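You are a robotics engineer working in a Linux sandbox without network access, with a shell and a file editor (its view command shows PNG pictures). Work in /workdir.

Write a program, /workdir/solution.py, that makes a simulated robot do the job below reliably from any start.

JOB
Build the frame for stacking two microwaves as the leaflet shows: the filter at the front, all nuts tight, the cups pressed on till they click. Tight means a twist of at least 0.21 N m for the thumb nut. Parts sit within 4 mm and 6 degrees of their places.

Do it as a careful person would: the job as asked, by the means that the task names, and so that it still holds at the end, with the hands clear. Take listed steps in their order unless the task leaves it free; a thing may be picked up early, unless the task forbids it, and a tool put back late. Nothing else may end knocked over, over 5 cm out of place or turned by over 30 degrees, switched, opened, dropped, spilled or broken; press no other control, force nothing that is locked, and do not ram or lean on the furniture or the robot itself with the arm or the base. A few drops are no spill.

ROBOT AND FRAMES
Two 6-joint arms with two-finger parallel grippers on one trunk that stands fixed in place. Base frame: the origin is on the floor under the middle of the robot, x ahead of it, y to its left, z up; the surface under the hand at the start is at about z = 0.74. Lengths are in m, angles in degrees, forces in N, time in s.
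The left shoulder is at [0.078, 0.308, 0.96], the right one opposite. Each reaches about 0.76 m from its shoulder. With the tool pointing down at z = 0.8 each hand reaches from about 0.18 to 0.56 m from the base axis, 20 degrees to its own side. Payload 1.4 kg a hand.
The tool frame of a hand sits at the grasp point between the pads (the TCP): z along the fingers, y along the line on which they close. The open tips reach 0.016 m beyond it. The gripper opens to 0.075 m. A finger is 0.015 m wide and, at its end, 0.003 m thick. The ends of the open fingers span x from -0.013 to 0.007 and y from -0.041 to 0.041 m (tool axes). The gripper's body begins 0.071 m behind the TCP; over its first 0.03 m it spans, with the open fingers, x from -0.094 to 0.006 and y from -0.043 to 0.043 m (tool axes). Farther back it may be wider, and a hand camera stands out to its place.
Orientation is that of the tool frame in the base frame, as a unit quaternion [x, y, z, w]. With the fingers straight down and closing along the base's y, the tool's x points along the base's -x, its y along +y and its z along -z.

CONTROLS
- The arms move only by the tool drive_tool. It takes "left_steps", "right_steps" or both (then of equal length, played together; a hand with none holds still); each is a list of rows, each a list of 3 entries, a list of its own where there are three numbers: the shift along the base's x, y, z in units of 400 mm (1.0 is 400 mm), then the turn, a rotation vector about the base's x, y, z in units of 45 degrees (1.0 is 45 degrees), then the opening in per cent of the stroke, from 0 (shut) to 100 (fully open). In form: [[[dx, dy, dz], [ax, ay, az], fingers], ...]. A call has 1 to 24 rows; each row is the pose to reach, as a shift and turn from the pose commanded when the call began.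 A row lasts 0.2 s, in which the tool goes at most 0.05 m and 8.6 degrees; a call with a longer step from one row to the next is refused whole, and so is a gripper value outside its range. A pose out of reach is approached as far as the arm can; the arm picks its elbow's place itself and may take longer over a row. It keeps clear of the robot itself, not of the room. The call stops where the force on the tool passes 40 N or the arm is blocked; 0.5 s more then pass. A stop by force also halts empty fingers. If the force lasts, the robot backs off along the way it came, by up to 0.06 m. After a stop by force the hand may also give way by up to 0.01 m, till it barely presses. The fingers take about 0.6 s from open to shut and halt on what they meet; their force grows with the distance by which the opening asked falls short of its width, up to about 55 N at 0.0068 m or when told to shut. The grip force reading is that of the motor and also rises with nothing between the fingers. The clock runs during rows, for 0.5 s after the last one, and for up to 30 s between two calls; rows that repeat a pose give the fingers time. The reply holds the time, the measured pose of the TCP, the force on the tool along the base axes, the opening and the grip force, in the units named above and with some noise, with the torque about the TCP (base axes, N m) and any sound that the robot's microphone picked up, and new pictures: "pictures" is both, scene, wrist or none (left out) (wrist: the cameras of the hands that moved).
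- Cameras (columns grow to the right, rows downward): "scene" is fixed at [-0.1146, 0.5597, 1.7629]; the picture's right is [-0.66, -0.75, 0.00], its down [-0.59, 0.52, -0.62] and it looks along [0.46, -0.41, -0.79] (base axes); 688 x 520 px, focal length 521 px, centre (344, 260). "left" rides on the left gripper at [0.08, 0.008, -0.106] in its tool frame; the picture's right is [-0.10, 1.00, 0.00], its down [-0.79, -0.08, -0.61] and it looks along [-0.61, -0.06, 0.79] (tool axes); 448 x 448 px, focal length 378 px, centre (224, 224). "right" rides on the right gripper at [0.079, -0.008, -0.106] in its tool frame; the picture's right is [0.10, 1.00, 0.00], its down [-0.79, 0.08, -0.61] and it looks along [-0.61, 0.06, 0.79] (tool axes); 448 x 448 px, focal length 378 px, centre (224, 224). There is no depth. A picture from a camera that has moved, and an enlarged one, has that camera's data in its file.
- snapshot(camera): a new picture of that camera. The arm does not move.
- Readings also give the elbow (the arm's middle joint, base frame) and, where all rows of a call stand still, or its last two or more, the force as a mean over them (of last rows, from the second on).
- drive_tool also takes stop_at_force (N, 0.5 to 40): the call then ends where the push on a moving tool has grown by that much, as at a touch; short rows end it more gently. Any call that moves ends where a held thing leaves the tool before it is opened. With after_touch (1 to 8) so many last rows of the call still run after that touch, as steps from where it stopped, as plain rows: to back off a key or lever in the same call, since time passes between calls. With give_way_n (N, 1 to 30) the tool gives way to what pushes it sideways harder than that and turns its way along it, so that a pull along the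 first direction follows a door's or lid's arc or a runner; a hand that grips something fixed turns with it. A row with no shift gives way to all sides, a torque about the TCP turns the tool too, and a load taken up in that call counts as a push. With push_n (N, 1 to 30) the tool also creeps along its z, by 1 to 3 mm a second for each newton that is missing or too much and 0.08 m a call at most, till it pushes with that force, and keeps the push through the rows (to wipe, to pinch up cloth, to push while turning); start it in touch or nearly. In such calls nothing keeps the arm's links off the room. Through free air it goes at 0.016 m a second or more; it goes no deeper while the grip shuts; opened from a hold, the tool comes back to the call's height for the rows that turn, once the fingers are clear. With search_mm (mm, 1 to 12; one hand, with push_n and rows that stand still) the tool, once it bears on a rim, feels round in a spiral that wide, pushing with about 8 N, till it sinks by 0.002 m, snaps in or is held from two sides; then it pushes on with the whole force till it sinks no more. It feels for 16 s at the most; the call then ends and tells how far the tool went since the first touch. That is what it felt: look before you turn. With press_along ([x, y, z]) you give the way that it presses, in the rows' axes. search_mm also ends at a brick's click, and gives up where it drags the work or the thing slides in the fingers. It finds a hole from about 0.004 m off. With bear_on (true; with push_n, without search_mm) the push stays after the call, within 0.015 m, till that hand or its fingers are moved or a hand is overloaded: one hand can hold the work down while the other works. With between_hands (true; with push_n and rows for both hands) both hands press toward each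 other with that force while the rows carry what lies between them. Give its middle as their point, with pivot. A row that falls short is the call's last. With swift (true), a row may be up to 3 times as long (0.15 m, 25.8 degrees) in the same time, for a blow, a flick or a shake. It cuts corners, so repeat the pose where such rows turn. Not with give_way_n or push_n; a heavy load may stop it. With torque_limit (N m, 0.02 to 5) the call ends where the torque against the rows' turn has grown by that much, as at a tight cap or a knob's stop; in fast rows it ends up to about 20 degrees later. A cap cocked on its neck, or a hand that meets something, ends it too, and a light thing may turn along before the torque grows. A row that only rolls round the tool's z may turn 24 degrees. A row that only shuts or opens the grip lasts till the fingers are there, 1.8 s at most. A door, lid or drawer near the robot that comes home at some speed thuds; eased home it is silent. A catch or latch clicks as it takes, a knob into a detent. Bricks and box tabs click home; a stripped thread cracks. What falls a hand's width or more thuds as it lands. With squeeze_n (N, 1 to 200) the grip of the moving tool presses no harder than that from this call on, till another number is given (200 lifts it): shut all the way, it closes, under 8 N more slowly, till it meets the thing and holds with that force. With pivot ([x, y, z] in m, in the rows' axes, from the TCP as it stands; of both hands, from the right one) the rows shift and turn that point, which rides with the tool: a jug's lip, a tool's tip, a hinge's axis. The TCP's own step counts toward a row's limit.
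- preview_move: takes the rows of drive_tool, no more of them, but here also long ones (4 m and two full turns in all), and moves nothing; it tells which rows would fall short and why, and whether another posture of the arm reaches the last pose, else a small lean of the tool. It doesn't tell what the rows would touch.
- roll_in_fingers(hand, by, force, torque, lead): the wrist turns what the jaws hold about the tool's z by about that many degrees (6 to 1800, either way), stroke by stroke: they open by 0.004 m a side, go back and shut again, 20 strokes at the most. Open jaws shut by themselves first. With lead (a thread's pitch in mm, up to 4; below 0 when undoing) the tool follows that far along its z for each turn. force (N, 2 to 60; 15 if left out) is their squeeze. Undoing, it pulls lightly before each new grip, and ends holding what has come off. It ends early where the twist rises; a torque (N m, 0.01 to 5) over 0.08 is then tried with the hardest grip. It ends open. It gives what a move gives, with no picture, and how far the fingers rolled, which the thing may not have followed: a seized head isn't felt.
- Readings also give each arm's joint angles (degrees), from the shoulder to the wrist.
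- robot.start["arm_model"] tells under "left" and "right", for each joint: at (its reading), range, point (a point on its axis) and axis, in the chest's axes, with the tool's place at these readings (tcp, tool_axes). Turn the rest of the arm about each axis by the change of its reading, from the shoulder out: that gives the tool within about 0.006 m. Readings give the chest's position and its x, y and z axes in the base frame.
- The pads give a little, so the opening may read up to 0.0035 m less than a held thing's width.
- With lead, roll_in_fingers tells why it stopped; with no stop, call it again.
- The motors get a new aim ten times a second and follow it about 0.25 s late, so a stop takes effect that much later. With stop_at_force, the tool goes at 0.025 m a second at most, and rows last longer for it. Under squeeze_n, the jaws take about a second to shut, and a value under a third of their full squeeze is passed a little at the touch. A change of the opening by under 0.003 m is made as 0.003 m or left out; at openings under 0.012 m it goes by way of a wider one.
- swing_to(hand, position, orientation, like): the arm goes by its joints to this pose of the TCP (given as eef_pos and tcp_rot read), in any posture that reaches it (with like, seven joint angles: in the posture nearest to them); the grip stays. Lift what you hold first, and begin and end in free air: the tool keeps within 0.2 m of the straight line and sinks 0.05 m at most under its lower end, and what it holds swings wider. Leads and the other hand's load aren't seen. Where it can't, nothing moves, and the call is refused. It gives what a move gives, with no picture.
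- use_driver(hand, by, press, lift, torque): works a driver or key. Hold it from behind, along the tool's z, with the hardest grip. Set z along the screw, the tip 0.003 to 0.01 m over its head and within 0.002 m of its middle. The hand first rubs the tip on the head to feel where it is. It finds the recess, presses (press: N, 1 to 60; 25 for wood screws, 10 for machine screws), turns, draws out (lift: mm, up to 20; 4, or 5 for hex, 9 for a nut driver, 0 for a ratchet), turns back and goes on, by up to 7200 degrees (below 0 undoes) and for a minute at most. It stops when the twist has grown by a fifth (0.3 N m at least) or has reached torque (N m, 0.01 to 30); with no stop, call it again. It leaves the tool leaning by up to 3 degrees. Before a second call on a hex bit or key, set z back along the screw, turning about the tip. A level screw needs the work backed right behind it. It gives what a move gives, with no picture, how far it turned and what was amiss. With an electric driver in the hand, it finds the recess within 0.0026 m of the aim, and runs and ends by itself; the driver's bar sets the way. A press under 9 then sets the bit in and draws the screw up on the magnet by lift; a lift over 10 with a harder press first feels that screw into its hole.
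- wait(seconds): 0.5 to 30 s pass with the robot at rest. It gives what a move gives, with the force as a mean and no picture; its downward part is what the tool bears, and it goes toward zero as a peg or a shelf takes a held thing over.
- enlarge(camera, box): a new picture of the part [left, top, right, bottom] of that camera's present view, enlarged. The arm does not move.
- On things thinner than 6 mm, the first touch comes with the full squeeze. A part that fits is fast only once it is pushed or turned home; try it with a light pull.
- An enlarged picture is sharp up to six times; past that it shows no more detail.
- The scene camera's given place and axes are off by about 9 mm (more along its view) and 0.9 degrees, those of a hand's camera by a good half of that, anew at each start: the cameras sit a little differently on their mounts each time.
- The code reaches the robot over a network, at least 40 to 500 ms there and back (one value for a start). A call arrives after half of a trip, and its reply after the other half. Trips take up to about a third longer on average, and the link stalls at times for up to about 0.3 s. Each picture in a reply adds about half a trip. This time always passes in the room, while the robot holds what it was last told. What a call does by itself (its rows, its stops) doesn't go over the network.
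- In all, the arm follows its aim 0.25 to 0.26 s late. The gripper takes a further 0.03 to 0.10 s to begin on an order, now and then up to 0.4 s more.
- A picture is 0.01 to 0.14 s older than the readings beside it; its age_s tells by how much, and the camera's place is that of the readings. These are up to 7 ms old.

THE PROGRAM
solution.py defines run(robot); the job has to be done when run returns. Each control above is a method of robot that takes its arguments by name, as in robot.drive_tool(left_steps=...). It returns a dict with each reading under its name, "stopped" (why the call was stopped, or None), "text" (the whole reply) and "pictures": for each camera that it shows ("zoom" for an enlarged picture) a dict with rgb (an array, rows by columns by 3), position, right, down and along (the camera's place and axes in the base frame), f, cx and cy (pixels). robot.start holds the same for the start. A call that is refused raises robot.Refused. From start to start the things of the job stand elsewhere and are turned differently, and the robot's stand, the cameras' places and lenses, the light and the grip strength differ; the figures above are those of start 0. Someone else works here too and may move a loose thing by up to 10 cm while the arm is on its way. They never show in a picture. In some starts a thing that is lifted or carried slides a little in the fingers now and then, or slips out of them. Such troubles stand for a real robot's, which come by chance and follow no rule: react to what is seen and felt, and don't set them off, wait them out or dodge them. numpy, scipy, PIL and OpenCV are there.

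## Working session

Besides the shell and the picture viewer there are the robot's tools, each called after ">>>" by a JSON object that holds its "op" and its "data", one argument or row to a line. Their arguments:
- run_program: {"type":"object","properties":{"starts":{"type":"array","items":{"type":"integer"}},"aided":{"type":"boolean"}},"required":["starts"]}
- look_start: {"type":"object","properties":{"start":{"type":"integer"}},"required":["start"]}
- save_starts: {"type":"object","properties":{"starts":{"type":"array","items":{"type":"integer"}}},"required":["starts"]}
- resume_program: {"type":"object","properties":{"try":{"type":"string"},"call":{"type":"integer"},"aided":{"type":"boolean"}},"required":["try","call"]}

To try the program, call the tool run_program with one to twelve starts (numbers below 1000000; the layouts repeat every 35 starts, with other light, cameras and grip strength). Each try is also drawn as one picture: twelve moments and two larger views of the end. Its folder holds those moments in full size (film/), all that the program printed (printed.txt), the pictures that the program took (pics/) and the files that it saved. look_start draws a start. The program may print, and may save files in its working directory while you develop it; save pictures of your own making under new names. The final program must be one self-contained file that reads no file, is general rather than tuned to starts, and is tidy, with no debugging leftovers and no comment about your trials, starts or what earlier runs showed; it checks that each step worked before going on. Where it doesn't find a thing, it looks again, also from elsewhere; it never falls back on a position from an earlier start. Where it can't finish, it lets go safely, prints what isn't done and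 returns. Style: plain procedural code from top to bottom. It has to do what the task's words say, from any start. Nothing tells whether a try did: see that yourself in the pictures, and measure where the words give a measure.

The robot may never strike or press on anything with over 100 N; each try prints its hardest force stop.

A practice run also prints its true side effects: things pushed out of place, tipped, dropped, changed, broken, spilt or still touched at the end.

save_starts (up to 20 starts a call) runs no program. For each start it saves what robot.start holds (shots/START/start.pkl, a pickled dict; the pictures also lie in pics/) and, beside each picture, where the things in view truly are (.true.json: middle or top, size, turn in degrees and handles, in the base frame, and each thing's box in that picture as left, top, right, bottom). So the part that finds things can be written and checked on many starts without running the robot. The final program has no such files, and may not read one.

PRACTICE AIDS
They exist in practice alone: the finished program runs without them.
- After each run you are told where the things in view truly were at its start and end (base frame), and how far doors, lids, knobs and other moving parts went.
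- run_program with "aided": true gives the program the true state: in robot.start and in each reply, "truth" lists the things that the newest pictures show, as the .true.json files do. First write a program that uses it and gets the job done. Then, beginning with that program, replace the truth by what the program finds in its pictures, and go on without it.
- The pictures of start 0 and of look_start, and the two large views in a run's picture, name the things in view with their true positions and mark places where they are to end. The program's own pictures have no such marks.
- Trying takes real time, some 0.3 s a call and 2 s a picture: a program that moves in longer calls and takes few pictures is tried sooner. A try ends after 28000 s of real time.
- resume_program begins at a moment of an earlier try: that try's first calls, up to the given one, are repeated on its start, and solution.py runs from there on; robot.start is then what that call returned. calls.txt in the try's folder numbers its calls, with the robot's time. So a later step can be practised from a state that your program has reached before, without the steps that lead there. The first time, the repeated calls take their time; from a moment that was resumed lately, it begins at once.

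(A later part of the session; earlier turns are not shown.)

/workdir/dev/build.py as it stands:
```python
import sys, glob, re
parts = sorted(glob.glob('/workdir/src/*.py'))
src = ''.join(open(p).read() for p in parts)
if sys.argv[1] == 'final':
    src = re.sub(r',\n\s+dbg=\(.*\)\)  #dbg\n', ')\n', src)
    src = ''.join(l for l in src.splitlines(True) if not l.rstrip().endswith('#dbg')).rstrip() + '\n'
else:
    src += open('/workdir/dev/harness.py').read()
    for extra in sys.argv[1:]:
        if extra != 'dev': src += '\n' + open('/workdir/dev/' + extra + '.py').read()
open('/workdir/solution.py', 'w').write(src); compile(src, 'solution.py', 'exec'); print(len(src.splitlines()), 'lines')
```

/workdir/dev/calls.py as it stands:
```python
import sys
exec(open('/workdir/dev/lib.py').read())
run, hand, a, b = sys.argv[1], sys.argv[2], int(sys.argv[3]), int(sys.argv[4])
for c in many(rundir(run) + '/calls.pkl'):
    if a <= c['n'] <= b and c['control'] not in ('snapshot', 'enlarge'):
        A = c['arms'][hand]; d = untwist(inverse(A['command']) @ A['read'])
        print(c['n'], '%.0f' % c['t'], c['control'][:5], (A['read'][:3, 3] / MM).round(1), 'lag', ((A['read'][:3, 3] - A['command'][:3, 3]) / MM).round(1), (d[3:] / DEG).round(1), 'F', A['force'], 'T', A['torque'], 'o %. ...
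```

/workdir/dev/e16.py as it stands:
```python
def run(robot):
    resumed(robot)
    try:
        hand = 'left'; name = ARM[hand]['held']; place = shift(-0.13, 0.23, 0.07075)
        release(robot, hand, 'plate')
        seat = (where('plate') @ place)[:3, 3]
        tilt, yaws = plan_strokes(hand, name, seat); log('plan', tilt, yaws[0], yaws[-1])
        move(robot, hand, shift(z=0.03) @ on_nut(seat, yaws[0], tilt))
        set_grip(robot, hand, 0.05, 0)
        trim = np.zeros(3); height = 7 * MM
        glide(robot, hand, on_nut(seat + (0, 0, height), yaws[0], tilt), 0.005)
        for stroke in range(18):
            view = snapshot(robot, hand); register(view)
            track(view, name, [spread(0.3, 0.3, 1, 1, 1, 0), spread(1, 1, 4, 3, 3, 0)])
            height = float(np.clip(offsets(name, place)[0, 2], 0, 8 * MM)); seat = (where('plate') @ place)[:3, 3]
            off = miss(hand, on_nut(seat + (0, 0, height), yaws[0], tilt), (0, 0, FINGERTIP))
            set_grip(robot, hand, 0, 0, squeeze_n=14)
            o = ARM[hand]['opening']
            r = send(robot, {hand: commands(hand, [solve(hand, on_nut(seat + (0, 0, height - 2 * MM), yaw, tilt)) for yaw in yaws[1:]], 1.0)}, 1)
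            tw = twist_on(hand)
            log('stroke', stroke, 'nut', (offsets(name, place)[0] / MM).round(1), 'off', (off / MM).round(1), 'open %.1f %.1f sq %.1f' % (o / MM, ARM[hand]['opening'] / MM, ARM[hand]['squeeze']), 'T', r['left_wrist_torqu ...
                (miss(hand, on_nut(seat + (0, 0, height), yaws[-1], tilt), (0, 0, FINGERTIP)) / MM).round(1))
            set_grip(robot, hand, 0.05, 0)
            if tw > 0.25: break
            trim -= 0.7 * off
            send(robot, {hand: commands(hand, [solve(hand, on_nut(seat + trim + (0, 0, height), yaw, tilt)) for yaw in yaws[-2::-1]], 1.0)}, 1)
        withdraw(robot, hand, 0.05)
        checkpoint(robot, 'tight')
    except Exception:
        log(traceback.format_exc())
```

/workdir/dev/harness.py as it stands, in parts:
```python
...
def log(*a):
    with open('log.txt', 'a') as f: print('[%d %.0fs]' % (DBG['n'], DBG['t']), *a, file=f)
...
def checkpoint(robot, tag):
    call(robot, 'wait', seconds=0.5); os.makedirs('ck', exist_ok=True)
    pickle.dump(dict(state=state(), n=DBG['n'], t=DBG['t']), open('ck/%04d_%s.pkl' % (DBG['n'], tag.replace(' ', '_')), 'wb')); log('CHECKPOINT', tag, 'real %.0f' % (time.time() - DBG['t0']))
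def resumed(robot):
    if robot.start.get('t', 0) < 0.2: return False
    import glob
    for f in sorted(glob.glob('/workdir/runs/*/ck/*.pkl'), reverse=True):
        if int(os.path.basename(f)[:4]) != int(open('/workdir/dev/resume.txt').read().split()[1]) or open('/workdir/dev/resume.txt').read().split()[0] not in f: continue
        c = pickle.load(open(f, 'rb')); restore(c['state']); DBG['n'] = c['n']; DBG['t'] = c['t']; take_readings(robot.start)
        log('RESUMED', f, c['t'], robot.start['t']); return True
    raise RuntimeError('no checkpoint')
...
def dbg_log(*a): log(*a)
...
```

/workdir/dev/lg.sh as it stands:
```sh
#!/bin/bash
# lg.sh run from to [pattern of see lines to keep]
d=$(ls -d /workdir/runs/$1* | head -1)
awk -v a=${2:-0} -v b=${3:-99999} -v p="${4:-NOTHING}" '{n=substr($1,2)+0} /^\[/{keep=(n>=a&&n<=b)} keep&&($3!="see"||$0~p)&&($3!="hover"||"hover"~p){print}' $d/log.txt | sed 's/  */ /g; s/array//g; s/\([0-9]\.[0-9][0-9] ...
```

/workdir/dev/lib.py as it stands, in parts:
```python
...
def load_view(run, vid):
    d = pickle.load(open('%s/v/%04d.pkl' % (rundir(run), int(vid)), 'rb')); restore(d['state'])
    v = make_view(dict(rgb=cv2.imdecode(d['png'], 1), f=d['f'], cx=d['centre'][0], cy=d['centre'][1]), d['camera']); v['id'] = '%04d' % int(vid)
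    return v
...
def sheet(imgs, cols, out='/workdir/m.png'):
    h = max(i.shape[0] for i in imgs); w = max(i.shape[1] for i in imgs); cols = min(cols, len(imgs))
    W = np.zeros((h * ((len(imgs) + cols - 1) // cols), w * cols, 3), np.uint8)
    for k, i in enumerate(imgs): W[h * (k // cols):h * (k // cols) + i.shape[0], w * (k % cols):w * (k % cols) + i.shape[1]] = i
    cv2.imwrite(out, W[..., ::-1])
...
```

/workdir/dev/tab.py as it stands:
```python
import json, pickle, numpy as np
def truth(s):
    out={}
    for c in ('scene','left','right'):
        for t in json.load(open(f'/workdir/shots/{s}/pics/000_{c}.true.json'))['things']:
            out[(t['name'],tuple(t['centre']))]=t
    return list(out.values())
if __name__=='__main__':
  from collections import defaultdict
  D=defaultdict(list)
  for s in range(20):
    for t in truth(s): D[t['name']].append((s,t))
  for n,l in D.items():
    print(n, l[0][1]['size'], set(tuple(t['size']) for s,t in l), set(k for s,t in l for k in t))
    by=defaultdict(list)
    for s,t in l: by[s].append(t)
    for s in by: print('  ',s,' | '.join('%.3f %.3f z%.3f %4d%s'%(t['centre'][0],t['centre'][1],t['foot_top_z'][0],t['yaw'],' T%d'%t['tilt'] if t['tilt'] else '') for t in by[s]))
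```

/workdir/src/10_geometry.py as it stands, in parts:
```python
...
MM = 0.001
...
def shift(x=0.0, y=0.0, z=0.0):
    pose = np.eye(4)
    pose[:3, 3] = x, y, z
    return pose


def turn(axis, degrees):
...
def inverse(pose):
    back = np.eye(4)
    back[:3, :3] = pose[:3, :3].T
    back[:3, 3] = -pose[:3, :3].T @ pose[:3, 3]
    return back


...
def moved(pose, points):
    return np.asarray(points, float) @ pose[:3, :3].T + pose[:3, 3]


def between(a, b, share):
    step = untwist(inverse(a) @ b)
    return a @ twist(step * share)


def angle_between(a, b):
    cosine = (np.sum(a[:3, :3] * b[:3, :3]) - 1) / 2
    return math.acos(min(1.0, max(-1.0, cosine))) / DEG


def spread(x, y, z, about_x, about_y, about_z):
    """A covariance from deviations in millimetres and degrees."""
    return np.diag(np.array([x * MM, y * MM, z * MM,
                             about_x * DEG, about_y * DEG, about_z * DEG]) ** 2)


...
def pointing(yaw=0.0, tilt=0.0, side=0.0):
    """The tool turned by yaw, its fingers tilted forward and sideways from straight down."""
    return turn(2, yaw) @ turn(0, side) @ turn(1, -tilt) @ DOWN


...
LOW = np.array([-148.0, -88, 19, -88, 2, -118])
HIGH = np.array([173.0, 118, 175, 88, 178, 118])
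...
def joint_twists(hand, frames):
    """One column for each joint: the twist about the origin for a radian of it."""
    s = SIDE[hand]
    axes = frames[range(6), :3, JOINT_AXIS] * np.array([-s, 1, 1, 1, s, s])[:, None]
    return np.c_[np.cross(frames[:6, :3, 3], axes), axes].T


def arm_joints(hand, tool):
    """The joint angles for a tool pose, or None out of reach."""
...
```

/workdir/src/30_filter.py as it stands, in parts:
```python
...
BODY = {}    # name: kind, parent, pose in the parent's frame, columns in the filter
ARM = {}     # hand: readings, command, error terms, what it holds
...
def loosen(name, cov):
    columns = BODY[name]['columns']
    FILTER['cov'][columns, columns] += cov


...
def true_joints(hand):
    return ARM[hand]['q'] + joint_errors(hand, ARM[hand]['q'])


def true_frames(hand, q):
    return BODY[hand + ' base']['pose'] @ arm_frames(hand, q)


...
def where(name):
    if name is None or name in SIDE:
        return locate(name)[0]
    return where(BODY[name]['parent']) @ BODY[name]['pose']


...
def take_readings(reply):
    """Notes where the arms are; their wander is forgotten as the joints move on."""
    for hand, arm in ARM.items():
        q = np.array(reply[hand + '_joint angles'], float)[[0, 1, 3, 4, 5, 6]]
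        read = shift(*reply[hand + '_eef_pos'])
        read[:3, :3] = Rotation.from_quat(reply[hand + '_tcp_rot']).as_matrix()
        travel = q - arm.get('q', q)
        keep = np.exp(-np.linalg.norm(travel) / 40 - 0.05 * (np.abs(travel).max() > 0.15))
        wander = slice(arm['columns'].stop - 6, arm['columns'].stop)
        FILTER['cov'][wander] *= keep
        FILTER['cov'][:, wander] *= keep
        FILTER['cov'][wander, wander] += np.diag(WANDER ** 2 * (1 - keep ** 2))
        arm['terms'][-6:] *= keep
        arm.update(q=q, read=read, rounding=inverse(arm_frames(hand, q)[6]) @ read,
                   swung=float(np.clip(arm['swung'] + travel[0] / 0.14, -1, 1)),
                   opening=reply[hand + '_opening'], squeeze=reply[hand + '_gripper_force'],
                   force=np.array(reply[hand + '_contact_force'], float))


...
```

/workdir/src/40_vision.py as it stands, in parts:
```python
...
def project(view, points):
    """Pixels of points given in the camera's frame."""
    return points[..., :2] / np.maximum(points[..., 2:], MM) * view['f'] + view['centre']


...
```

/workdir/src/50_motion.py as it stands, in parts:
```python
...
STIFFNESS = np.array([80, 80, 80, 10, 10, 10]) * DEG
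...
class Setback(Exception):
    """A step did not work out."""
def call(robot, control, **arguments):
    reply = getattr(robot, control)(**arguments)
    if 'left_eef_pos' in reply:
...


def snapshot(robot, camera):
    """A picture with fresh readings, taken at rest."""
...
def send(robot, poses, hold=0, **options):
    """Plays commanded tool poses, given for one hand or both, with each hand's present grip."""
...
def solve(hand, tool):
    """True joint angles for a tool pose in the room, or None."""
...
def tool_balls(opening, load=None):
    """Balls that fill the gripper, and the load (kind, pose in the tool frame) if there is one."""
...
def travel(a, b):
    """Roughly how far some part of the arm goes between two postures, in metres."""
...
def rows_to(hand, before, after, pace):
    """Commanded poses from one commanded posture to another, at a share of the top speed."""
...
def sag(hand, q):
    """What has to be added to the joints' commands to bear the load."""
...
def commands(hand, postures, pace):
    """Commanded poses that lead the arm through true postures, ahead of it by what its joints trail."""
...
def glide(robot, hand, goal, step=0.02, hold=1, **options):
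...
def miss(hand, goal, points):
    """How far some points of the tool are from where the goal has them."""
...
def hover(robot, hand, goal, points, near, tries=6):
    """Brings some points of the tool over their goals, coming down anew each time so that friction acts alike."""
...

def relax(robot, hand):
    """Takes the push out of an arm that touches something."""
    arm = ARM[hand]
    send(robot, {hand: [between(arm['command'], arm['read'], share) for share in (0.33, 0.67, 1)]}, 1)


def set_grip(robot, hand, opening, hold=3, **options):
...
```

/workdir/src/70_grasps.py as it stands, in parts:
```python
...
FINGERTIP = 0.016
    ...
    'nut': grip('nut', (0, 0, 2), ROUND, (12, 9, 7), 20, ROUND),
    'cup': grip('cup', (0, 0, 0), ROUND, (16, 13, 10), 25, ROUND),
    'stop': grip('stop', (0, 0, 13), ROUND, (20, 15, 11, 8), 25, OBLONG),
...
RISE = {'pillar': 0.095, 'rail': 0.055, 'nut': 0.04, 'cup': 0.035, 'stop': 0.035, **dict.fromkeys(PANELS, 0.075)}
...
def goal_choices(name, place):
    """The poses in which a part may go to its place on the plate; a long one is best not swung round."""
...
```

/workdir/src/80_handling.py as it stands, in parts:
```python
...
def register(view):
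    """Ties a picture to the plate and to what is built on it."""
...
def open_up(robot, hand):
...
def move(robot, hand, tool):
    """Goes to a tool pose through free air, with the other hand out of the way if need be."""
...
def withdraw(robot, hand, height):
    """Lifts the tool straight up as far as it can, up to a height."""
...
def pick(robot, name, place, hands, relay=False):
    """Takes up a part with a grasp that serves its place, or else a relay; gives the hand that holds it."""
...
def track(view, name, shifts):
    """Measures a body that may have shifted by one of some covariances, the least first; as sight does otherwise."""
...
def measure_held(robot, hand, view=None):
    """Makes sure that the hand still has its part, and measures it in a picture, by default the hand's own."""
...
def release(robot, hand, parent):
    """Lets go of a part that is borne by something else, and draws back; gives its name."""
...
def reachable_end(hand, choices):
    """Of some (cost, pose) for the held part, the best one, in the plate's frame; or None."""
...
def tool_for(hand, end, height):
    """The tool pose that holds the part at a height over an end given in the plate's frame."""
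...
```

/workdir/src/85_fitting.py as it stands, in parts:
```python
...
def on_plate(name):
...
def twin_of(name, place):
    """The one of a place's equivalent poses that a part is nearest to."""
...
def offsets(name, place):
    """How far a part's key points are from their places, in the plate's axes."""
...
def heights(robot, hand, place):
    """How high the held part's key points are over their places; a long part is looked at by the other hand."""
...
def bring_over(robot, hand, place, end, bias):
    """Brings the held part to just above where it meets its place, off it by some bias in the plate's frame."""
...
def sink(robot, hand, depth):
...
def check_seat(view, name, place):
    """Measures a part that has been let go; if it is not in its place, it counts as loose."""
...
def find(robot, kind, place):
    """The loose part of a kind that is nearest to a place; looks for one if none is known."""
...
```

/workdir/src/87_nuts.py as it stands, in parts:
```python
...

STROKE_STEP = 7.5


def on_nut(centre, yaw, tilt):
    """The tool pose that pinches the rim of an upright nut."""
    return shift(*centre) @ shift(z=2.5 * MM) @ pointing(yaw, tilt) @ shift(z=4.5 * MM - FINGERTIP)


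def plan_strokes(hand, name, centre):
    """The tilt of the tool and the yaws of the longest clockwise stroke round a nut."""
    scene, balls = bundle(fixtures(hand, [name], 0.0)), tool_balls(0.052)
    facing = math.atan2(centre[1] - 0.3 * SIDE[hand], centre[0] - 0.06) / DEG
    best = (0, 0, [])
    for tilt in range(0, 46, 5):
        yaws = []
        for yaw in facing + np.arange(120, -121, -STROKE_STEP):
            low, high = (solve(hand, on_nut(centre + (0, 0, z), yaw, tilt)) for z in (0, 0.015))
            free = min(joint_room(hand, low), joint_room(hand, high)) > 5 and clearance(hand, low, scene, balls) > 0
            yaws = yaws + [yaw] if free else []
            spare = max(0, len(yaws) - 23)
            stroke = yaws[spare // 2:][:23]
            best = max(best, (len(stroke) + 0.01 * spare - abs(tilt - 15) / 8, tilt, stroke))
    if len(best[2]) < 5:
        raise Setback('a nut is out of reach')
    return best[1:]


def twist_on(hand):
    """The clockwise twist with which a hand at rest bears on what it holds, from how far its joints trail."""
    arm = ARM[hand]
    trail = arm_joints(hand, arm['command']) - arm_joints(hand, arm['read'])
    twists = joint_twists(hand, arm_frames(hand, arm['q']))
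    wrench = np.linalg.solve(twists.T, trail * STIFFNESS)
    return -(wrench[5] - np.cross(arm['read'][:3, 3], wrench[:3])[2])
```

```bash
cd /workdir; grep -v "see.*\(pillar\|plate\|vent\|rail\|filter\)" runs/027_start0/log.txt | sed 's/  */ /g' | cut -c1-230;  python3 dev/calls.py 027 left 610 640
```

```text
[606 907s] RESUMED /workdir/runs/026_start0/ck/0606_nuton.pkl 907.3 907.3
[609 912s] plan 15 77.87827682368574 -87.12172317631426
[614 920s] see 0614 left nut 4 OK sup 0.90 n 97 sur 1.0 (-0.37 0.07 0.30 | -0.39 0.37 3.03) 
[614 920s] see 0614 left nut 4 OK sup 0.89 n 96 sur 0.5 (-0.08 -0.14 0.10 | -0.16 0.23 0.59) rank 0
[616 928s] stroke 0 nut [-0.1 -0.3 7.6] off [-2. 0.8 -1.5] open 29.3 29.1 sq 13.7 T [0.03, -0.15, 0.02] tw 0.20 [-1.7 -0.8 -1. ] [-0.2 0.1 -3.3]
[620 935s] see 0620 left nut 4 OK sup 0.89 n 97 sur 2.3 (0.02 -0.06 -0.39 | -0.09 -0.00 0.28) 
[620 935s] see 0620 left nut 4 OK sup 0.90 n 96 sur 0.4 (0.05 0.04 -0.19 | -0.05 0.01 0.42) rank 0
[622 943s] stroke 1 nut [-0. -0.2 7.1] off [0.8 0.3 0.8] open 29.3 29.3 sq 13.8 T [0.07, -0.08, 0.02] tw 0.22 [-1.8 -0.7 1.7] [ 0.4 -0.1 -0.3]
[626 950s] see 0626 left nut 4 OK sup 0.90 n 97 sur 3.9 (-0.06 -0.16 -0.56 | 0.26 -0.06 -0.08) 
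[626 950s] see 0626 left nut 4 OK sup 0.92 n 97 sur 0.3 (0.04 0.03 -0.27 | 0.13 0.01 -0.15) rank 0
[628 958s] stroke 2 nut [-0. -0.2 6.5] off [ 0.4 -0.5 0.7] open 29.0 28.6 sq 12.1 T [0.04, -0.16, 0.02] tw 0.29 [-2. 0. 0.9] [ 0.1 -0.6 -0.6]
[631 962s] CHECKPOINT tight real 166
610 916 drive [356.2 230.5 857.5] lag [-0.9 -1.8 -0.5] [-0.3  0.4  0.5] F [ 0.3 -1.4 -0.6] T [-0.03, 0.02, -0.03] o 40.8 0.0
611 917 drive [356.3 230.7 857.6] lag [-0.8 -1.6 -0.4] [-0.2  0.3  0.3] F [ 0.5 -1.7 -0.9] T [-0.02, -0.03, 0.0] o 49.8 0.2
612 918 drive [355.3 228.6 833.7] lag [2.6 1.  4.4] [ 0.6 -0.3 -0.3] F [-0.3  0.2  1.7] T [0.02, 0.02, 0.0] o 49.8 0.0
613 920 wait [355.2 228.6 833.7] lag [2.5 1.  4.4] [ 0.6 -0.3 -0.3] F [0.  1.4 1. ] T [0.0, -0.01, 0.01] o 49.8 0.0
615 922 drive [356.8 227.7 832. ] lag [4.1 0.1 2.7] [ 0.7 -0.1 -0.5] F [1.1 0.6 0.9] T [0.01, 0.02, -0.02] o 29.3 14.8
616 928 drive [360.3 234.8 831.9] lag [-1.4  0.7 -0.7] [-0.1  0.4 -0.2] F [-1.7 -0.8 -1. ] T [0.03, -0.15, 0.02] o 29.1 13.7
617 928 drive [360.4 234.9 832.2] lag [-1.3  0.8 -0.4] [-0.1  0.3 -0.2] F [-2.9  0.2 -0.3] T [0.04, -0.06, 0.0] o 50.1 0.1
618 934 drive [358.  229.  835.5] lag [-0.9  0.9  0.7] [ 0.1  0.2 -0. ] F [ 0.2 -0.2  0. ] T [0.04, 0.0, 0.04] o 50.1 0.0
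619 935 wait [357.9 228.6 835.5] lag [-1.   0.5  0.7] [0.1 0.1 0.1] F [-1.2  0.6  0.5] T [0.02, -0.04, 0.02] o 50.1 0.2
621 938 drive [357.2 228.9 835.5] lag [-1.7  0.8  0.7] [-0.1  0.1  0. ] F [-2.5  1.   0.5] T [-0.02, -0.06, 0.02] o 29.3 13.4
622 943 drive [360.9 234.8 834.7] lag [-0.5  0.1  2.6] [-0.4 -0.  -0.3] F [-1.8 -0.7  1.7] T [0.07, -0.08, 0.02] o 29.3 13.8
623 944 drive [361.3 234.4 834.8] lag [-0.1 -0.3  2.7] [-0.5 -0.  -0.1] F [0.2 0.8 0.5] T [0.0, 0.01, 0.04] o 50.3 0.1
624 949 drive [357.3 227.8 834.6] lag [-1.   0.3  0.7] [0.2 0.3 0.5] F [-2.5  1.3 -0.9] T [-0.02, -0.03, -0.04] o 50.3 0.0
625 950 wait [357.4 227.8 834.7] lag [-0.9  0.3  0.8] [0.2 0.3 0.5] F [-2.  -0.1  0.6] T [-0.04, -0.01, -0.03] o 50.3 0.0
627 953 drive [357.  227.6 834.2] lag [-1.3  0.1  0.3] [-0.2  0.1  0.3] F [-1.4  1.4  0.4] T [-0.06, -0.01, 0.03] o 29.0 13.6
628 958 drive [360.6 234.3 833.9] lag [-0.6  0.2  2.6] [-0.5  0.2 -0.4] F [-2.   0.   0.9] T [0.04, -0.16, 0.02] o 28.6 12.1
629 959 drive [361.3 234.  834. ] lag [ 0.1 -0.1  2.7] [-0.6 -0.2  0. ] F [-1.3  0.1  1.1] T [0.05, -0.01, 0.03] o 49.6 0.1
630 961 drive [361.4 234.6 884.8] lag [-2.8 -1.  -4.3] [ 1.   0.2 -0.3] F [-0.3 -0.7 -1.8] T [0.01, -0.02, 0.0] o 49.6 0.0
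631 962 wait [361.5 234.7 884.9] lag [-2.7 -0.9 -4.2] [ 1.   0.2 -0.3] F [ 0.2 -0.9 -0.9] T [-0.02, -0.02, 0.01] o 49.6 0.0
```

```bash
cd /workdir; python3 - <<'EOF'
s=open('dev/e16.py').read()
s=s.replace("trim = np.zeros(3); height = 7 * MM","trim = np.zeros(3); height = 7 * MM; squeezes = [10, 14, 14, 20, 30, 42, 55]; tight = 0")
s=s.replace("range(18)","range(22)").replace("squeeze_n=14","squeeze_n=squeezes[tight]")
s=s.replace("tw = twist_on(hand)","tw = r['left_wrist_torque'][2]; w = call(robot, 'wait', seconds=0.5)['left_wrist_torque']; log(w, (arm_joints(hand, ARM[hand]['command']) - ARM[hand]['q']).round(1))")
s=s.replace("if tw > 0.25: break","tight += abs(tw) > 0.12\n            if tight == len(squeezes): break")
open('dev/e16.py','w').write(s)
EOF
python3 dev/build.py e16
```

```text
2022 lines
```

>>> {"op": "resume_program", "data": {
  "try": "026_start0",
  "call": 606
}}

```text
start 0: the program ran to its end; ended at 1289 s after 164 calls; force stops 0; side effects: none; picture: runs/028_start0/film.png
truly, at the start (base frame, m): stacking plate middle [0.495, 0.01, 0.781], turned -89.0 degrees; air filter middle [0.263, 0.022, 0.772], turned -94.0 degrees; short vent panel middle [0.488, 0.4, 0.772], turned 0.0 degrees; top rail middle [0.497, 0.325, 0.768], turned -90.0 degrees; rear stop middle [0.444, 0.512, 0.772], turned -13.0 degrees; corner pillar middle [0.485, 0.642, 0.765], turned 26.0 degrees; corner pillar middle [0.642, 0.497, 0.765], turned -77.0 degrees; long vent panel middle [0.706, -0.015, 0.772], turned -93.0 degrees; short vent panel middle [0.506, -0.382, 0.772], turned -2.0 degrees; top rail middle [0.518, -0.307, 0.768], turned -92.0 degrees; rear stop middle [0.259, -0.616, 0.764], turned -58.0 degrees;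 corner pillar middle [0.284, -0.382, 0.765], turned 95.0 degrees; corner pillar middle [0.461, -0.655, 0.765], turned 165.0 degrees; thumb nut middle [0.318, 0.565, 0.755], turned -48.0 degrees; foot cup middle [0.502, 0.556, 0.757], turned -90.0 degrees; thumb nut middle [0.394, 0.549, 0.755], turned 10.0 degrees
truly, at the end (base frame, m): stacking plate middle [0.495, 0.01, 0.781], turned -89.0 degrees; air filter middle [0.365, 0.007, 0.768], turned -89.0 degrees; short vent panel middle [0.491, 0.241, 0.768], turned 1.0 degrees; top rail middle [0.503, 0.24, 0.802], turned -88.0 degrees; rear stop middle [0.444, 0.512, 0.772], turned -13.0 degrees; corner pillar middle [0.359, 0.237, 0.769], turned 1.0 degrees; corner pillar middle [0.62, 0.244, 0.769], turned -88.0 degrees; long vent panel middle [0.626, 0.014, 0.768], turned -89.0 degrees; short vent panel middle [0.502, -0.22, 0.768], turned 1.0 degrees; top rail middle [0.513, -0.219, 0.802], turned -89.0 degrees; rear stop middle [0.259, -0.616, 0.764], turned -58.0 degrees; corner pillar middle [0.631, -0.216, 0.769], turned -178.0 degrees; corner pillar middle [0.371, -0.223, 0.769], turned -180.0 degrees; thumb nut middle [0.318, 0.565, 0.755], turned -48.0 degrees; foot cup middle [0.502, 0.556, 0.757], turned -90.0 degrees; thumb nut middle [0.359, 0.237, 0.811], turned -22.0 degrees
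```

```bash
cd /workdir; grep -v "see" runs/028_start0/log.txt | sed 's/  */ /g' | cut -c1-200 | tail -32
```

```text
[673 1062s] stroke 8 nut [-0.1 -0.2 3.1] off [-1.1 -0.8 -0.5] open 29.0 28.8 sq 11.0 T [0.05, -0.02, 0.04] tw 0.04 [-2.5 0.1 0. ] [ 0. 0.8 -0.9]
[680 1079s] [0.03, -0.09, 0.01] [-0.2 0.5 -0.1 -0.2 -0.4 -0.5]
[680 1079s] stroke 9 nut [-0. -0.3 2.8] off [ 1.1 -0.4 0.3] open 29.5 29.5 sq 9.0 T [0.06, -0.04, 0.0] tw 0.00 [-2.7 0.1 -0.4] [ 0.1 -0.4 -0.8]
[687 1096s] [-0.03, -0.17, 0.09] [-0.1 0.4 -0.1 -0.2 -0.4 -0.4]
[687 1096s] stroke 10 nut [-0.1 -0.3 2.2] off [ 0.2 0.1 -0.8] open 28.8 28.6 sq 11.0 T [0.04, -0.11, 0.0] tw 0.00 [-2.9 0.5 1.1] [ 0.1 -0.4 -1. ]
[694 1112s] [0.03, -0.17, 0.03] [-0.2 0.5 -0.2 -0. -0.4 -0.6]
[694 1112s] stroke 11 nut [-0.2 -0.4 1.7] off [-0.8 -0.1 0.9] open 29.4 29.3 sq 11.1 T [0.03, -0.15, -0.02] tw -0.02 [-2.3 0. 1.6] [ 0.1 -0.3 -1.2]
[701 1128s] [0.07, -0.03, 0.01] [-0.2 0.6 -0.2 0. -0.3 -0.7]
[701 1128s] stroke 12 nut [-0.2 -0.4 1.1] off [ 0.2 0. -0.1] open 29.0 28.8 sq 12.7 T [0.05, 0.05, 0.05] tw 0.05 [-2.2 0.2 1.2] [ 0.4 -0.4 -1.4]
[707 1145s] REPLY drive_tool stopped in row 23 (left hand): the held thing left the tool; the commanded pose is now the measured one ['stopped in row 23 (left hand): the held thing left the tool; the 
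[708 1146s] [-0.05, -0.03, -0.02] [-0.1 0. -0.1 0.2 -0.5 -0.1]
[708 1146s] stroke 13 nut [-0.1 -0.4 0.5] off [ 1.1 -0.3 -0.2] open 29.4 0.0 sq 22.9 T [-0.02, -0.03, -0.01] tw -0.01 [ 0.1 -0.3 0. ] [ 2.7 -23. 1.9]
[714 1163s] REPLY drive_tool stopped in row 24 (left hand): the held thing left the tool; the commanded pose is now the measured one ['stopped in row 24 (left hand): the held thing left the tool; the 
[715 1164s] [-0.04, -0.05, -0.02] [-0. 0. -0. -0. -0.7 -0.1]
[715 1164s] stroke 14 nut [-0.2 -0.5 0.4] off [-2.9 3. -1.6] open 29.1 0.0 sq 4.4 T [0.0, 0.02, 0.01] tw 0.01 [ 0.3 -0.3 0.2] [ 3.4 -22.5 1.6]
[721 1179s] REPLY drive_tool stopped in row 11 (left hand): the held thing left the tool; the commanded pose is now the measured one ['stopped in row 11 (left hand): the held thing left the tool; the 
[722 1180s] [0.02, -0.04, -0.01] [-0. 0.1 -0. -0.2 0.1 0. ]
[722 1180s] stroke 15 nut [-0.1 -0.4 0.3] off [ 0.1 0.4 -0.4] open 28.6 0.0 sq 42.5 T [0.0, -0.01, -0.04] tw -0.04 [-0.2 0.4 -0.5] [24.6 -0.4 2. ]
[730 1199s] [-0.01, -0.08, 0.12] [-0.5 1.3 -1.4 1.4 -1.6 -1.5]
[730 1199s] stroke 16 nut [-0.1 -0.4 0.3] off [-2.6 -1.5 -0.8] open 29.0 29.5 sq 11.3 T [-0.03, -0.03, 0.14] tw 0.14 [-1.6 0. 0.5] [-0.4 2.2 -2.1]
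[737 1215s] [0.03, 0.01, 0.18] [-0.4 1.2 -1. 0.8 -2.1 -1.9]
[737 1215s] stroke 17 nut [-0.1 -0.4 0.3] off [-0.9 -0.6 0.2] open 28.6 29.5 sq 15.7 T [0.06, 0.04, 0.15] tw 0.15 [-2.3 0.8 1. ] [-0.7 4.2 -1.2]
[744 1231s] [0.02, -0.08, 0.15] [-0.7 1.3 -1.2 1.2 -0.9 -1.7]
[744 1231s] stroke 18 nut [-0.1 -0.3 0.1] off [-0. -0.7 0.8] open 28.6 29.3 sq 14.1 T [0.0, -0.03, 0.14] tw 0.14 [-2.1 -0.5 1.4] [-0.1 -0.4 -1.2]
[751 1248s] [-0.06, 0.05, 0.19] [-0.6 0.9 -0.9 1. -0.6 -2.1]
[751 1248s] stroke 19 nut [-0.1 -0.2 0.1] off [ 0. -0.1 -0.1] open 28.6 29.1 sq 18.6 T [-0.05, 0.13, 0.18] tw 0.18 [-1. 0.2 -0.7] [-0. -2.1 -1.4]
[758 1264s] [0.03, 0.03, 0.3] [-0.6 1. -0.9 1.1 -0.4 -2.4]
[758 1264s] stroke 20 nut [-0.1 -0.2 0. ] off [0.6 0.4 0.2] open 28.3 28.6 sq 27.8 T [-0.01, -0.16, 0.35] tw 0.35 [-0.9 -1.2 -0.1] [ 0.1 -2.6 -1. ]
[764 1277s] REPLY drive_tool stopped in row 14 (left hand): the held thing left the tool; the commanded pose is now the measured one ['stopped in row 14 (left hand): the held thing left the tool; the 
[765 1278s] [0.0, -0.05, 0.02] [-0.1 0.1 -0.1 0.7 0.3 -0.1]
[765 1278s] stroke 21 nut [-0. -0.2 0.1] off [-0.7 -0.2 -0.4] open 28.6 0.0 sq 12.3 T [-0.01, -0.08, 0.07] tw 0.07 [ 0.4 -0.3 0.9] [ 22. -10.1 4.1]
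[770 1289s] CHECKPOINT tight real 726
```

```bash
cd /workdir; python3 - <<'EOF'
p='src/30_filter.py'; s=open(p).read()
s=s.replace("force=np.array(reply[hand + '_contact_force'], float))","force=np.array(reply[hand + '_contact_force'], float), twist=reply[hand + '_wrist_torque'][2])")
open(p,'w').write(s)
p='src/50_motion.py'; s=open(p).read()
s=s.replace('''def relax(robot, hand):
    """Takes the push out of an arm that touches something."""
    arm = ARM[hand]
    send(robot, {hand: [between(arm['command'], arm['read'], share) for share in (0.33, 0.67, 1)]}, 1)
''','''def press(robot, hand, point, force, pace=0.3):
    """Sets the joints' commands off their readings so that a point of the tool bears on something with a force."""
    arm = ARM[hand]
    frames = true_frames(hand, true_joints(hand))
    torques = np.r_[force, np.cross(moved(frames[6], point), force)] @ joint_twists(hand, frames)
    before = arm_joints(hand, arm['command'])
    after = np.clip(arm_joints(hand, arm['read']) + torques / STIFFNESS + sag(hand, arm['q']), LOW, HIGH)
    return send(robot, {hand: rows_to(hand, before, after, min(pace, travel(before, after) * 8 + 0.01))}, 1)


def relax(robot, hand):
    """Takes the push out of an arm that touches something."""
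    press(robot, hand, (0, 0, 0), np.zeros(3))
''')
open(p,'w').write(s)
p='src/87_nuts.py'; s=open(p).read()
s=s.replace("shift(z=4.5 * MM - FINGERTIP)","shift(3 * MM, 0, 5 * MM - FINGERTIP)")
a=s.index('def twist_on')
s=s[:a]+'''def sweep(robot, hand, centre, yaws, tilt, **options):
    postures = [solve(hand, on_nut(centre, yaw, tilt)) for yaw in yaws]
    return send(robot, {hand: commands(hand, postures, 1.0)}, 1, **options)


def held_twist(robot, hand, centre):
    """Turns on a little, and gives the twist that the nut then stands against."""
    arm = ARM[hand]
    send(robot, {hand: [shift(*centre) @ turn(2, -degrees) @ shift(*-centre) @ arm['command'] for degrees in range(1, 8)]}, 2)
    twists = [arm['twist']]
    for _ in range(2):
        call(robot, 'wait', seconds=0.5)
        twists.append(arm['twist'])
    dbg_log('twist', twists, ARM[hand]['opening'] / MM, ARM[hand]['squeeze'])  #dbg
    return np.mean(twists)


def tighten(robot, hand, name, place):
    """Runs a nut that stands on its thread down to its seat, and on till it is tight."""
    arm = ARM[hand]
    seat = (where('plate') @ place)[:3, 3]
    tilt, yaws = plan_strokes(hand, name, seat)
    dbg_log('strokes', tilt, len(yaws))  #dbg
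    advance = PITCH * (yaws[0] - yaws[-1]) / 360
    height, trim = offsets(name, place)[0, 2], np.zeros(3)
    set_grip(robot, hand, NUT_OPENING, 0)
    move(robot, hand, on_nut(seat + (0, 0, 0.03), yaws[0], tilt))
    glide(robot, hand, on_nut(seat + (0, 0, height), yaws[0], tilt), 0.005)
    for stroke in range(int(0.016 / advance)):
        if stroke % 4 == 0:
            view = snapshot(robot, hand)
            register(view)
            if track(view, name, [spread(0.3, 0.3, 2, 1, 1, 0)]):
                height = offsets(name, place)[0, 2]
            seat = (where('plate') @ place)[:3, 3]
        centre = seat + (0, 0, max(height, 0))
        off = miss(hand, on_nut(centre, yaws[0], tilt), (0, 0, FINGERTIP))
        trim = np.clip(trim - 0.7 * off, -6 * MM, 6 * MM)
        if np.abs(off).max() > 2.5 * MM:
            hover(robot, hand, on_nut(centre, yaws[0], tilt), [(0, 0, FINGERTIP)], 1.5 * MM, 2)
        set_grip(robot, hand, 0, 0, squeeze_n=16 if height > 2 * MM else 42)
        reply = sweep(robot, hand, centre - (0, 0, 2 * MM), yaws[1:], tilt, torque_limit=0.12 if height > 2 * MM else 0.25)
        dbg_log('stroke', stroke, '%.1f' % (height / MM), (off / MM).round(1), '%.1f' % (arm['opening'] / MM), arm['squeeze'], arm['twist'], arm['force'])  #dbg
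        if (reply['stopped'] or arm['twist'] > 0.1) and arm['opening'] > 0.02:
            set_grip(robot, hand, 0, 1, squeeze_n=42)
            if held_twist(robot, hand, centre) > TIGHT:
                relax(robot, hand)
                set_grip(robot, hand, NUT_OPENING, 0)
                withdraw(robot, hand, 0.04)
                return
        set_grip(robot, hand, NUT_OPENING, 0)
        height -= advance
        back = [yaw for yaw in yaws[::-1] if yaw >= min(yaws, key=lambda yaw: angle_between(pointing(yaw, tilt), where(hand)))]
        sweep(robot, hand, centre + trim - (0, 0, advance), back[1:] or back, tilt)
    withdraw(robot, hand, 0.04)
    raise Setback('a nut does not get tight')


'''
s=s.replace("STROKE_STEP = 7.5\n","STROKE_STEP = 7.5\nPITCH = 1.25 * MM\nNUT_OPENING = 0.05\nTIGHT = 0.3\n").replace("tool_balls(0.052)","tool_balls(NUT_OPENING)")
open(p,'w').write(s)
EOF
cat > dev/e17.py <<'EOF'
def run(robot):
    resumed(robot)
    try:
        hand = 'left'; name = [n for n in BODY if BODY[n]['kind'] == 'nut' and BODY[n]['parent'] == 'plate'][0]
        tighten(robot, hand, name, shift(-0.13, 0.23, 0.07075)); checkpoint(robot, 'tight')
        for x in (-0.18, 0.18):
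            place = shift(x, 0.23, 0.0725)
            pick(robot, find(robot, 'cup', place), place, ['left']); name = ARM[hand]['held']
            end = reachable_end(hand, goal_choices(name, place))
            move(robot, hand, tool_for(hand, end, RISE['cup'])); measure_held(robot, hand)
            bring_over(robot, hand, place, end, (0, 0, 0)); checkpoint(robot, 'cupover')
            for d in (5, 3):
                sink(robot, hand, d * MM); heights(robot, hand, place)
            for F in (3, 6, 9, 12, 16, 20, 24, 28):
                r = press(robot, hand, moved(BODY[name]['pose'], (0, 0, -0.009)), np.array([0, 0, -F])); log('press', F, r['left_wrist_torque'], (ARM[hand]['read'] - ARM[hand]['command'])[:3, 3] / MM, angle_between(on_plate(name), twin_of(name, place))); heights(robot, hand, place)
                if 'click' in r['text'] or r['stopped']: break
            relax(robot, hand); measure_held(robot, hand); heights(robot, hand, place)
            release(robot, hand, 'plate')
            try: check_seat(snapshot(robot, hand), name, place)
            except Setback as e: log(e)
    except Exception:
        log(traceback.format_exc())
EOF
echo "028_start0 770" > dev/resume.txt; python3 dev/build.py e17
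```

```text
2074 lines
```

>>> {"op": "resume_program", "data": {
  "try": "028_start0",
  "call": 770
}}

```text
start 0: the program ran to its end; ended at 1325 s after 27 calls; force stops 0; side effects: stack cup2 is still touched; picture: runs/029_start0/film.png
truly, at the start (base frame, m): stacking plate middle [0.495, 0.01, 0.781], turned -89.0 degrees; air filter middle [0.263, 0.022, 0.772], turned -94.0 degrees; short vent panel middle [0.488, 0.4, 0.772], turned 0.0 degrees; top rail middle [0.497, 0.325, 0.768], turned -90.0 degrees; rear stop middle [0.444, 0.512, 0.772], turned -13.0 degrees; corner pillar middle [0.485, 0.642, 0.765], turned 26.0 degrees; corner pillar middle [0.642, 0.497, 0.765], turned -77.0 degrees; long vent panel middle [0.706, -0.015, 0.772], turned -93.0 degrees; short vent panel middle [0.506, -0.382, 0.772], turned -2.0 degrees; top rail middle [0.518, -0.307, 0.768], turned -92.0 degrees; rear stop middle [0.259, -0.616, 0.764], turned -58.0 degrees; corner pillar middle [0.284, -0.382, 0.765], turned 95.0 degrees; corner pillar middle [0.461, -0.655, 0.765], turned 165.0 degrees; thumb nut middle [0.318, 0.565, 0.755], turned -48.0 degrees; foot cup middle [0.502, 0.556, 0.757], turned -90.0 degrees; thumb nut middle [0.394, 0.549, 0.755], turned 10.0 degrees
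truly, at the end (base frame, m): stacking plate middle [0.495, 0.01, 0.781], turned -89.0 degrees; air filter middle [0.365, 0.007, 0.768], turned -89.0 degrees; top rail middle [0.503, 0.24, 0.802], turned -88.0 degrees; rear stop middle [0.444, 0.512, 0.772], turned -13.0 degrees; long vent panel middle [0.626, 0.014, 0.768], turned -89.0 degrees; short vent panel middle [0.502, -0.22, 0.768], turned 1.0 degrees; top rail middle [0.513, -0.219, 0.802], turned -89.0 degrees; rear stop middle [0.259, -0.616, 0.764], turned -58.0 degrees; corner pillar middle [0.631, -0.216, 0.769], turned -178.0 degrees; corner pillar middle [0.371, -0.223, 0.769], turned -180.0 degrees; thumb nut middle [0.318, 0.565, 0.755], turned -48.0 degrees; foot cup middle [0.502, 0.556, 0.757], turned -90.0 degrees; thumb nut middle [0.359, 0.237, 0.811], turned -23.0 degrees; foot cup middle [0.501, 0.485, 0.813], turned -88.0 degrees; thumb nut middle [0.292, -0.533, 0.755], turned -89.0 degrees; foot cup middle [0.464, -0.447, 0.757], turned 10.0 degrees
```

```bash
cd /workdir; dev/lg.sh 029 0 9999 "cup.*rank|hover" | cut -c1-175
```

```text
[770 1289s] RESUMED /workdir/runs/028_start0/ck/0770_tight.pkl 1288.8 1288.8
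[770 1289s] strokes 15 23
[778 1298s] REPLY drive_tool stopped in row 3 (left hand): the torque grew by the amount asked; the commanded pose is now the measured one ['stopped i
[778 1298s] stroke 0 0.1 [-1.2 -0.8 -0.7] 28.5 34.1 -0.01 [-1.2 -0.3 -0.6]
[782 1304s] twist [0.44, 0.46, 0.38] 28.6 34.5
[786 1309s] CHECKPOINT tight real 930
[786 1309s] grasp cup 3 24 0.8 ('left', 'steep 8', 39, ([-0., -0., 12.]), ([-24., 59., 66., 49., 93., 18.]))
[791 1315s] grasp cup 3 24 0.8 ('left', 'steep 7', 40, ([ 0., -0., 12.]), ([-24., 59., 66., 49., 93., 17.]))
[793 1320s] hover [[-0.1, 0.1, -0.1]] 0.47
[794 1322s] closed cup 3 27.8 of 40.0 23.1 (1.91 1.06 2.26 | -0.59 0.36 0.49)
[795 1324s] lifted [ -4.62 -0.21 -11.22] [-3.33 -1.54 -6.01 ] [-0.3 -0.3 -1.3]
[797 1325s] see 0797 left cup 3 BAD sup 0.44 n 110 sur 1.7 (-3.24 2.24 2.73 | 3.10 1.08 1.57) rank 0
[797 1325s] Traceback (most recent call last):
 File "solution.py", line 2060, in run
 pick(robot, find(robot, 'cup', place), place, ['left']); name = ARM[hand]['held']
 ~~~~^^^^^^^^^^^^^^^^^^^^^^^^^^^^^^^^^^^^^^^^^^^^^^^^^^^
 File "solution.py", line 1595, in pick
 measure_held(robot, hand)
 ~~~~~~~~~~~~^^^^^^^^^^^^^
 File "solution.py", line 1645, in measure_held
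 raise Setback('the %s in the hand cannot be made out' % kind)
<run_path>.Setback: the cup in the hand cannot be made out
```

```bash
cd /workdir; python3 - <<'EOF'
exec(open('/workdir/dev/lib.py').read())
ims=[]
for i in (791,797):
    v=load_view('029',i); n='cup 3'; 
    u=project(v,moved(inverse(where(v['camera'])),np.array([0.502,0.486,0.757]) if i==791 else where('cup 3')[:3,3])); h=70 if i==791 else 100
    im=cv2.getRectSubPix(np.ascontiguousarray(v['rgb']),(2*h,2*h),tuple(map(float,u))); im=(255*(im/255.)**0.5).astype(np.uint8); ims.append(cv2.resize(im,(560,560),interpolation=cv2.INTER_CUBIC))
sheet(ims,2)
EOF
```

```text
(no output)
```

View /workdir/m.png

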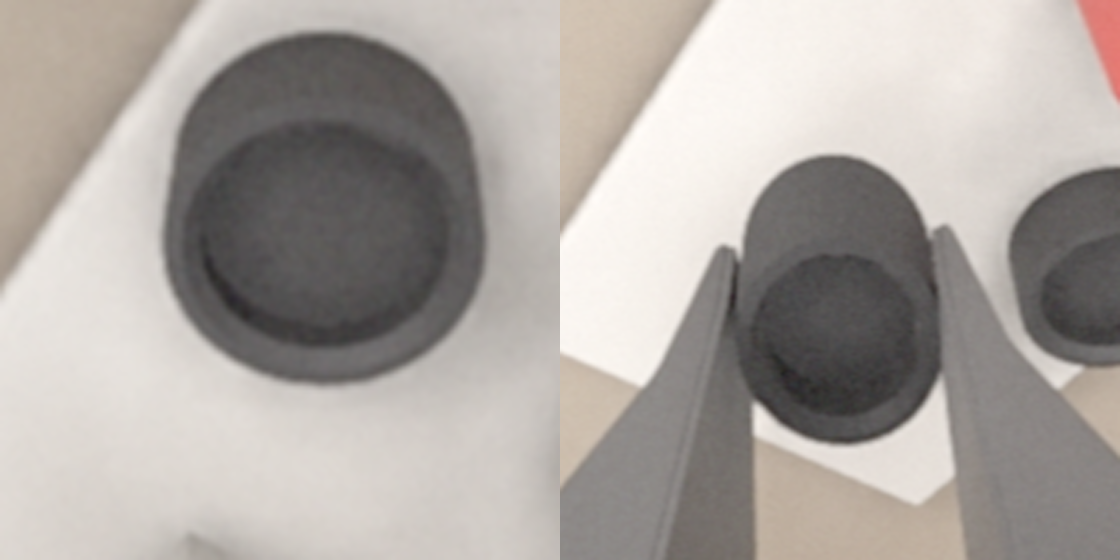

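```bash
cd /workdir; sed -i "s/'cup': grip('cup', (0, 0, 0), ROUND, (16, 13, 10), 25, ROUND)/'cup': grip('cup', (0, 0, 0), ROUND, (14, 12, 10), 4, ROUND)/" src/70_grasps.py
cat > dev/e17.py <<'EOF'
def run(robot):
    resumed(robot)
    try:
        hand = 'left'
        for x in (-0.18, 0.18):
            place = shift(x, 0.23, 0.0725)
            pick(robot, find(robot, 'cup', place), place, ['left']); name = ARM[hand]['held']
            end = reachable_end(hand, goal_choices(name, place))
            move(robot, hand, tool_for(hand, end, RISE['cup'])); measure_held(robot, hand)
            bring_over(robot, hand, place, end, (0, 0, 0)); checkpoint(robot, 'cupover')
            for d in (4, 3, 3, 3):
                sink(robot, hand, d * MM); heights(robot, hand, place)
            measure_held(robot, hand); heights(robot, hand, place)
            release(robot, hand, 'plate')
            view = snapshot(robot, hand); register(view); track(view, name, [spread(0.1, 0.1, 0.1, 0.1, 0.1, 0.1), spread(2, 2, 5, 5, 5, 2)]); log('left at', offsets(name, place) / MM, angle_between(on_plate(name), twin_of(name, place)))
            set_grip(robot, hand, 0, 1, squeeze_n=30)
            tip = np.array([-0.001, 0, FINGERTIP]); top = moved(where(name), (0, 0, 0.009))
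            att = where(hand).copy(); att[:3, 3] = 0
            goal = shift(*top) @ att @ shift(*-tip)
            glide(robot, hand, shift(z=0.006) @ goal, 0.006); hover(robot, hand, shift(z=0.003) @ goal, [tip], 1 * MM)
            for d in (4, 4, 4, 4):
                sink(robot, hand, d * MM); log('tip', (miss(hand, goal, tip) / MM).round(1), ARM[hand]['force'])
            for F in (3, 6, 9, 12, 16, 20, 24, 28):
                r = press(robot, hand, tip, np.array([0, 0, -F])); log('press', F, (miss(hand, goal, tip) / MM).round(1), ARM[hand]['force'], ((ARM[hand]['read'] - ARM[hand]['command'])[:3, 3] / MM).round())
                if 'click' in r['text'] or r['stopped']: break
            relax(robot, hand); withdraw(robot, hand, 0.05); open_up(robot, hand); loosen(name, spread(1, 1, 4, 3, 3, 1))
            try: check_seat(snapshot(robot, hand), name, place)
            except Setback as e: log(e)
    except Exception:
        log(traceback.format_exc())
EOF
echo "029_start0 786" > dev/resume.txt; python3 dev/build.py e17
```

```text
2082 lines
```

>>> {"op": "resume_program", "data": {
  "try": "029_start0",
  "call": 786
}}

```text
start 0: the program ran to its end; ended at 1326 s after 11 calls; force stops 0; side effects: stack cup2 is still touched; picture: runs/030_start0/film.png
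truly, at the start (base frame, m): stacking plate middle [0.495, 0.01, 0.781], turned -89.0 degrees; air filter middle [0.263, 0.022, 0.772], turned -94.0 degrees; short vent panel middle [0.488, 0.4, 0.772], turned 0.0 degrees; top rail middle [0.497, 0.325, 0.768], turned -90.0 degrees; rear stop middle [0.444, 0.512, 0.772], turned -13.0 degrees; corner pillar middle [0.485, 0.642, 0.765], turned 26.0 degrees; corner pillar middle [0.642, 0.497, 0.765], turned -77.0 degrees; long vent panel middle [0.706, -0.015, 0.772], turned -93.0 degrees; short vent panel middle [0.506, -0.382, 0.772], turned -2.0 degrees; top rail middle [0.518, -0.307, 0.768], turned -92.0 degrees; rear stop middle [0.259, -0.616, 0.764], turned -58.0 degrees; corner pillar middle [0.284, -0.382, 0.765], turned 95.0 degrees; corner pillar middle [0.461, -0.655, 0.765], turned 165.0 degrees; thumb nut middle [0.318, 0.565, 0.755], turned -48.0 degrees; foot cup middle [0.502, 0.556, 0.757], turned -90.0 degrees; thumb nut middle [0.394, 0.549, 0.755], turned 10.0 degrees
truly, at the end (base frame, m): stacking plate middle [0.495, 0.01, 0.781], turned -89.0 degrees; air filter middle [0.365, 0.007, 0.768], turned -89.0 degrees; top rail middle [0.503, 0.24, 0.802], turned -88.0 degrees; rear stop middle [0.444, 0.512, 0.772], turned -13.0 degrees; long vent panel middle [0.626, 0.014, 0.768], turned -89.0 degrees; short vent panel middle [0.502, -0.22, 0.768], turned 1.0 degrees; top rail middle [0.513, -0.219, 0.802], turned -89.0 degrees; rear stop middle [0.259, -0.616, 0.764], turned -58.0 degrees; corner pillar middle [0.631, -0.216, 0.769], turned -178.0 degrees; corner pillar middle [0.371, -0.223, 0.769], turned -180.0 degrees; thumb nut middle [0.318, 0.565, 0.755], turned -48.0 degrees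; foot cup middle [0.502, 0.556, 0.757], turned -90.0 degrees; thumb nut middle [0.359, 0.237, 0.811], turned -23.0 degrees; foot cup middle [0.502, 0.485, 0.814], turned -89.0 degrees; thumb nut middle [0.292, -0.533, 0.755], turned -89.0 degrees; foot cup middle [0.464, -0.447, 0.757], turned 10.0 degrees
```

```bash
cd /workdir; dev/lg.sh 030 0 9999 "cup.*rank" | cut -c1-175
```

```text
[786 1309s] RESUMED /workdir/runs/029_start0/ck/0786_tight.pkl 1309.0 1309.0
[786 1309s] grasp cup 3 24 0.7 ('left', 'steep 8', 39, ([-0., -0., 13.]), ([-24., 58., 66., 49., 93., 18.]))
[791 1316s] grasp cup 3 24 0.6 ('left', 'steep 7', 40, ([ 0., 0., 13.]), ([-24., 59., 66., 49., 92., 10.]))
[794 1323s] closed cup 3 33.4 of 40.0 4.8 (2.57 0.11 3.11 | 0.14 0.45 0.20)
[795 1325s] lifted [ -4.51 -0.08 -10.34] [-3.17 -2.28 -6.06] [-3.4 -2.6 -0.5]
[797 1326s] see 0797 left cup 3 BAD sup 0.56 n 120 sur 1.9 (-2.18 -3.59 2.97 | -3.30 -2.57 2.51) rank 0
[797 1326s] Traceback (most recent call last):
 File "solution.py", line 2059, in run
 pick(robot, find(robot, 'cup', place), place, ['left']); name = ARM[hand]['held']
 ~~~~^^^^^^^^^^^^^^^^^^^^^^^^^^^^^^^^^^^^^^^^^^^^^^^^^^^
 File "solution.py", line 1595, in pick
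 measure_held(robot, hand)
 ~~~~~~~~~~~~^^^^^^^^^^^^^
 File "solution.py", line 1645, in measure_held
 raise Setback('the %s in the hand cannot be made out' % kind)
<run_path>.Setback: the cup in the hand cannot be made out
```

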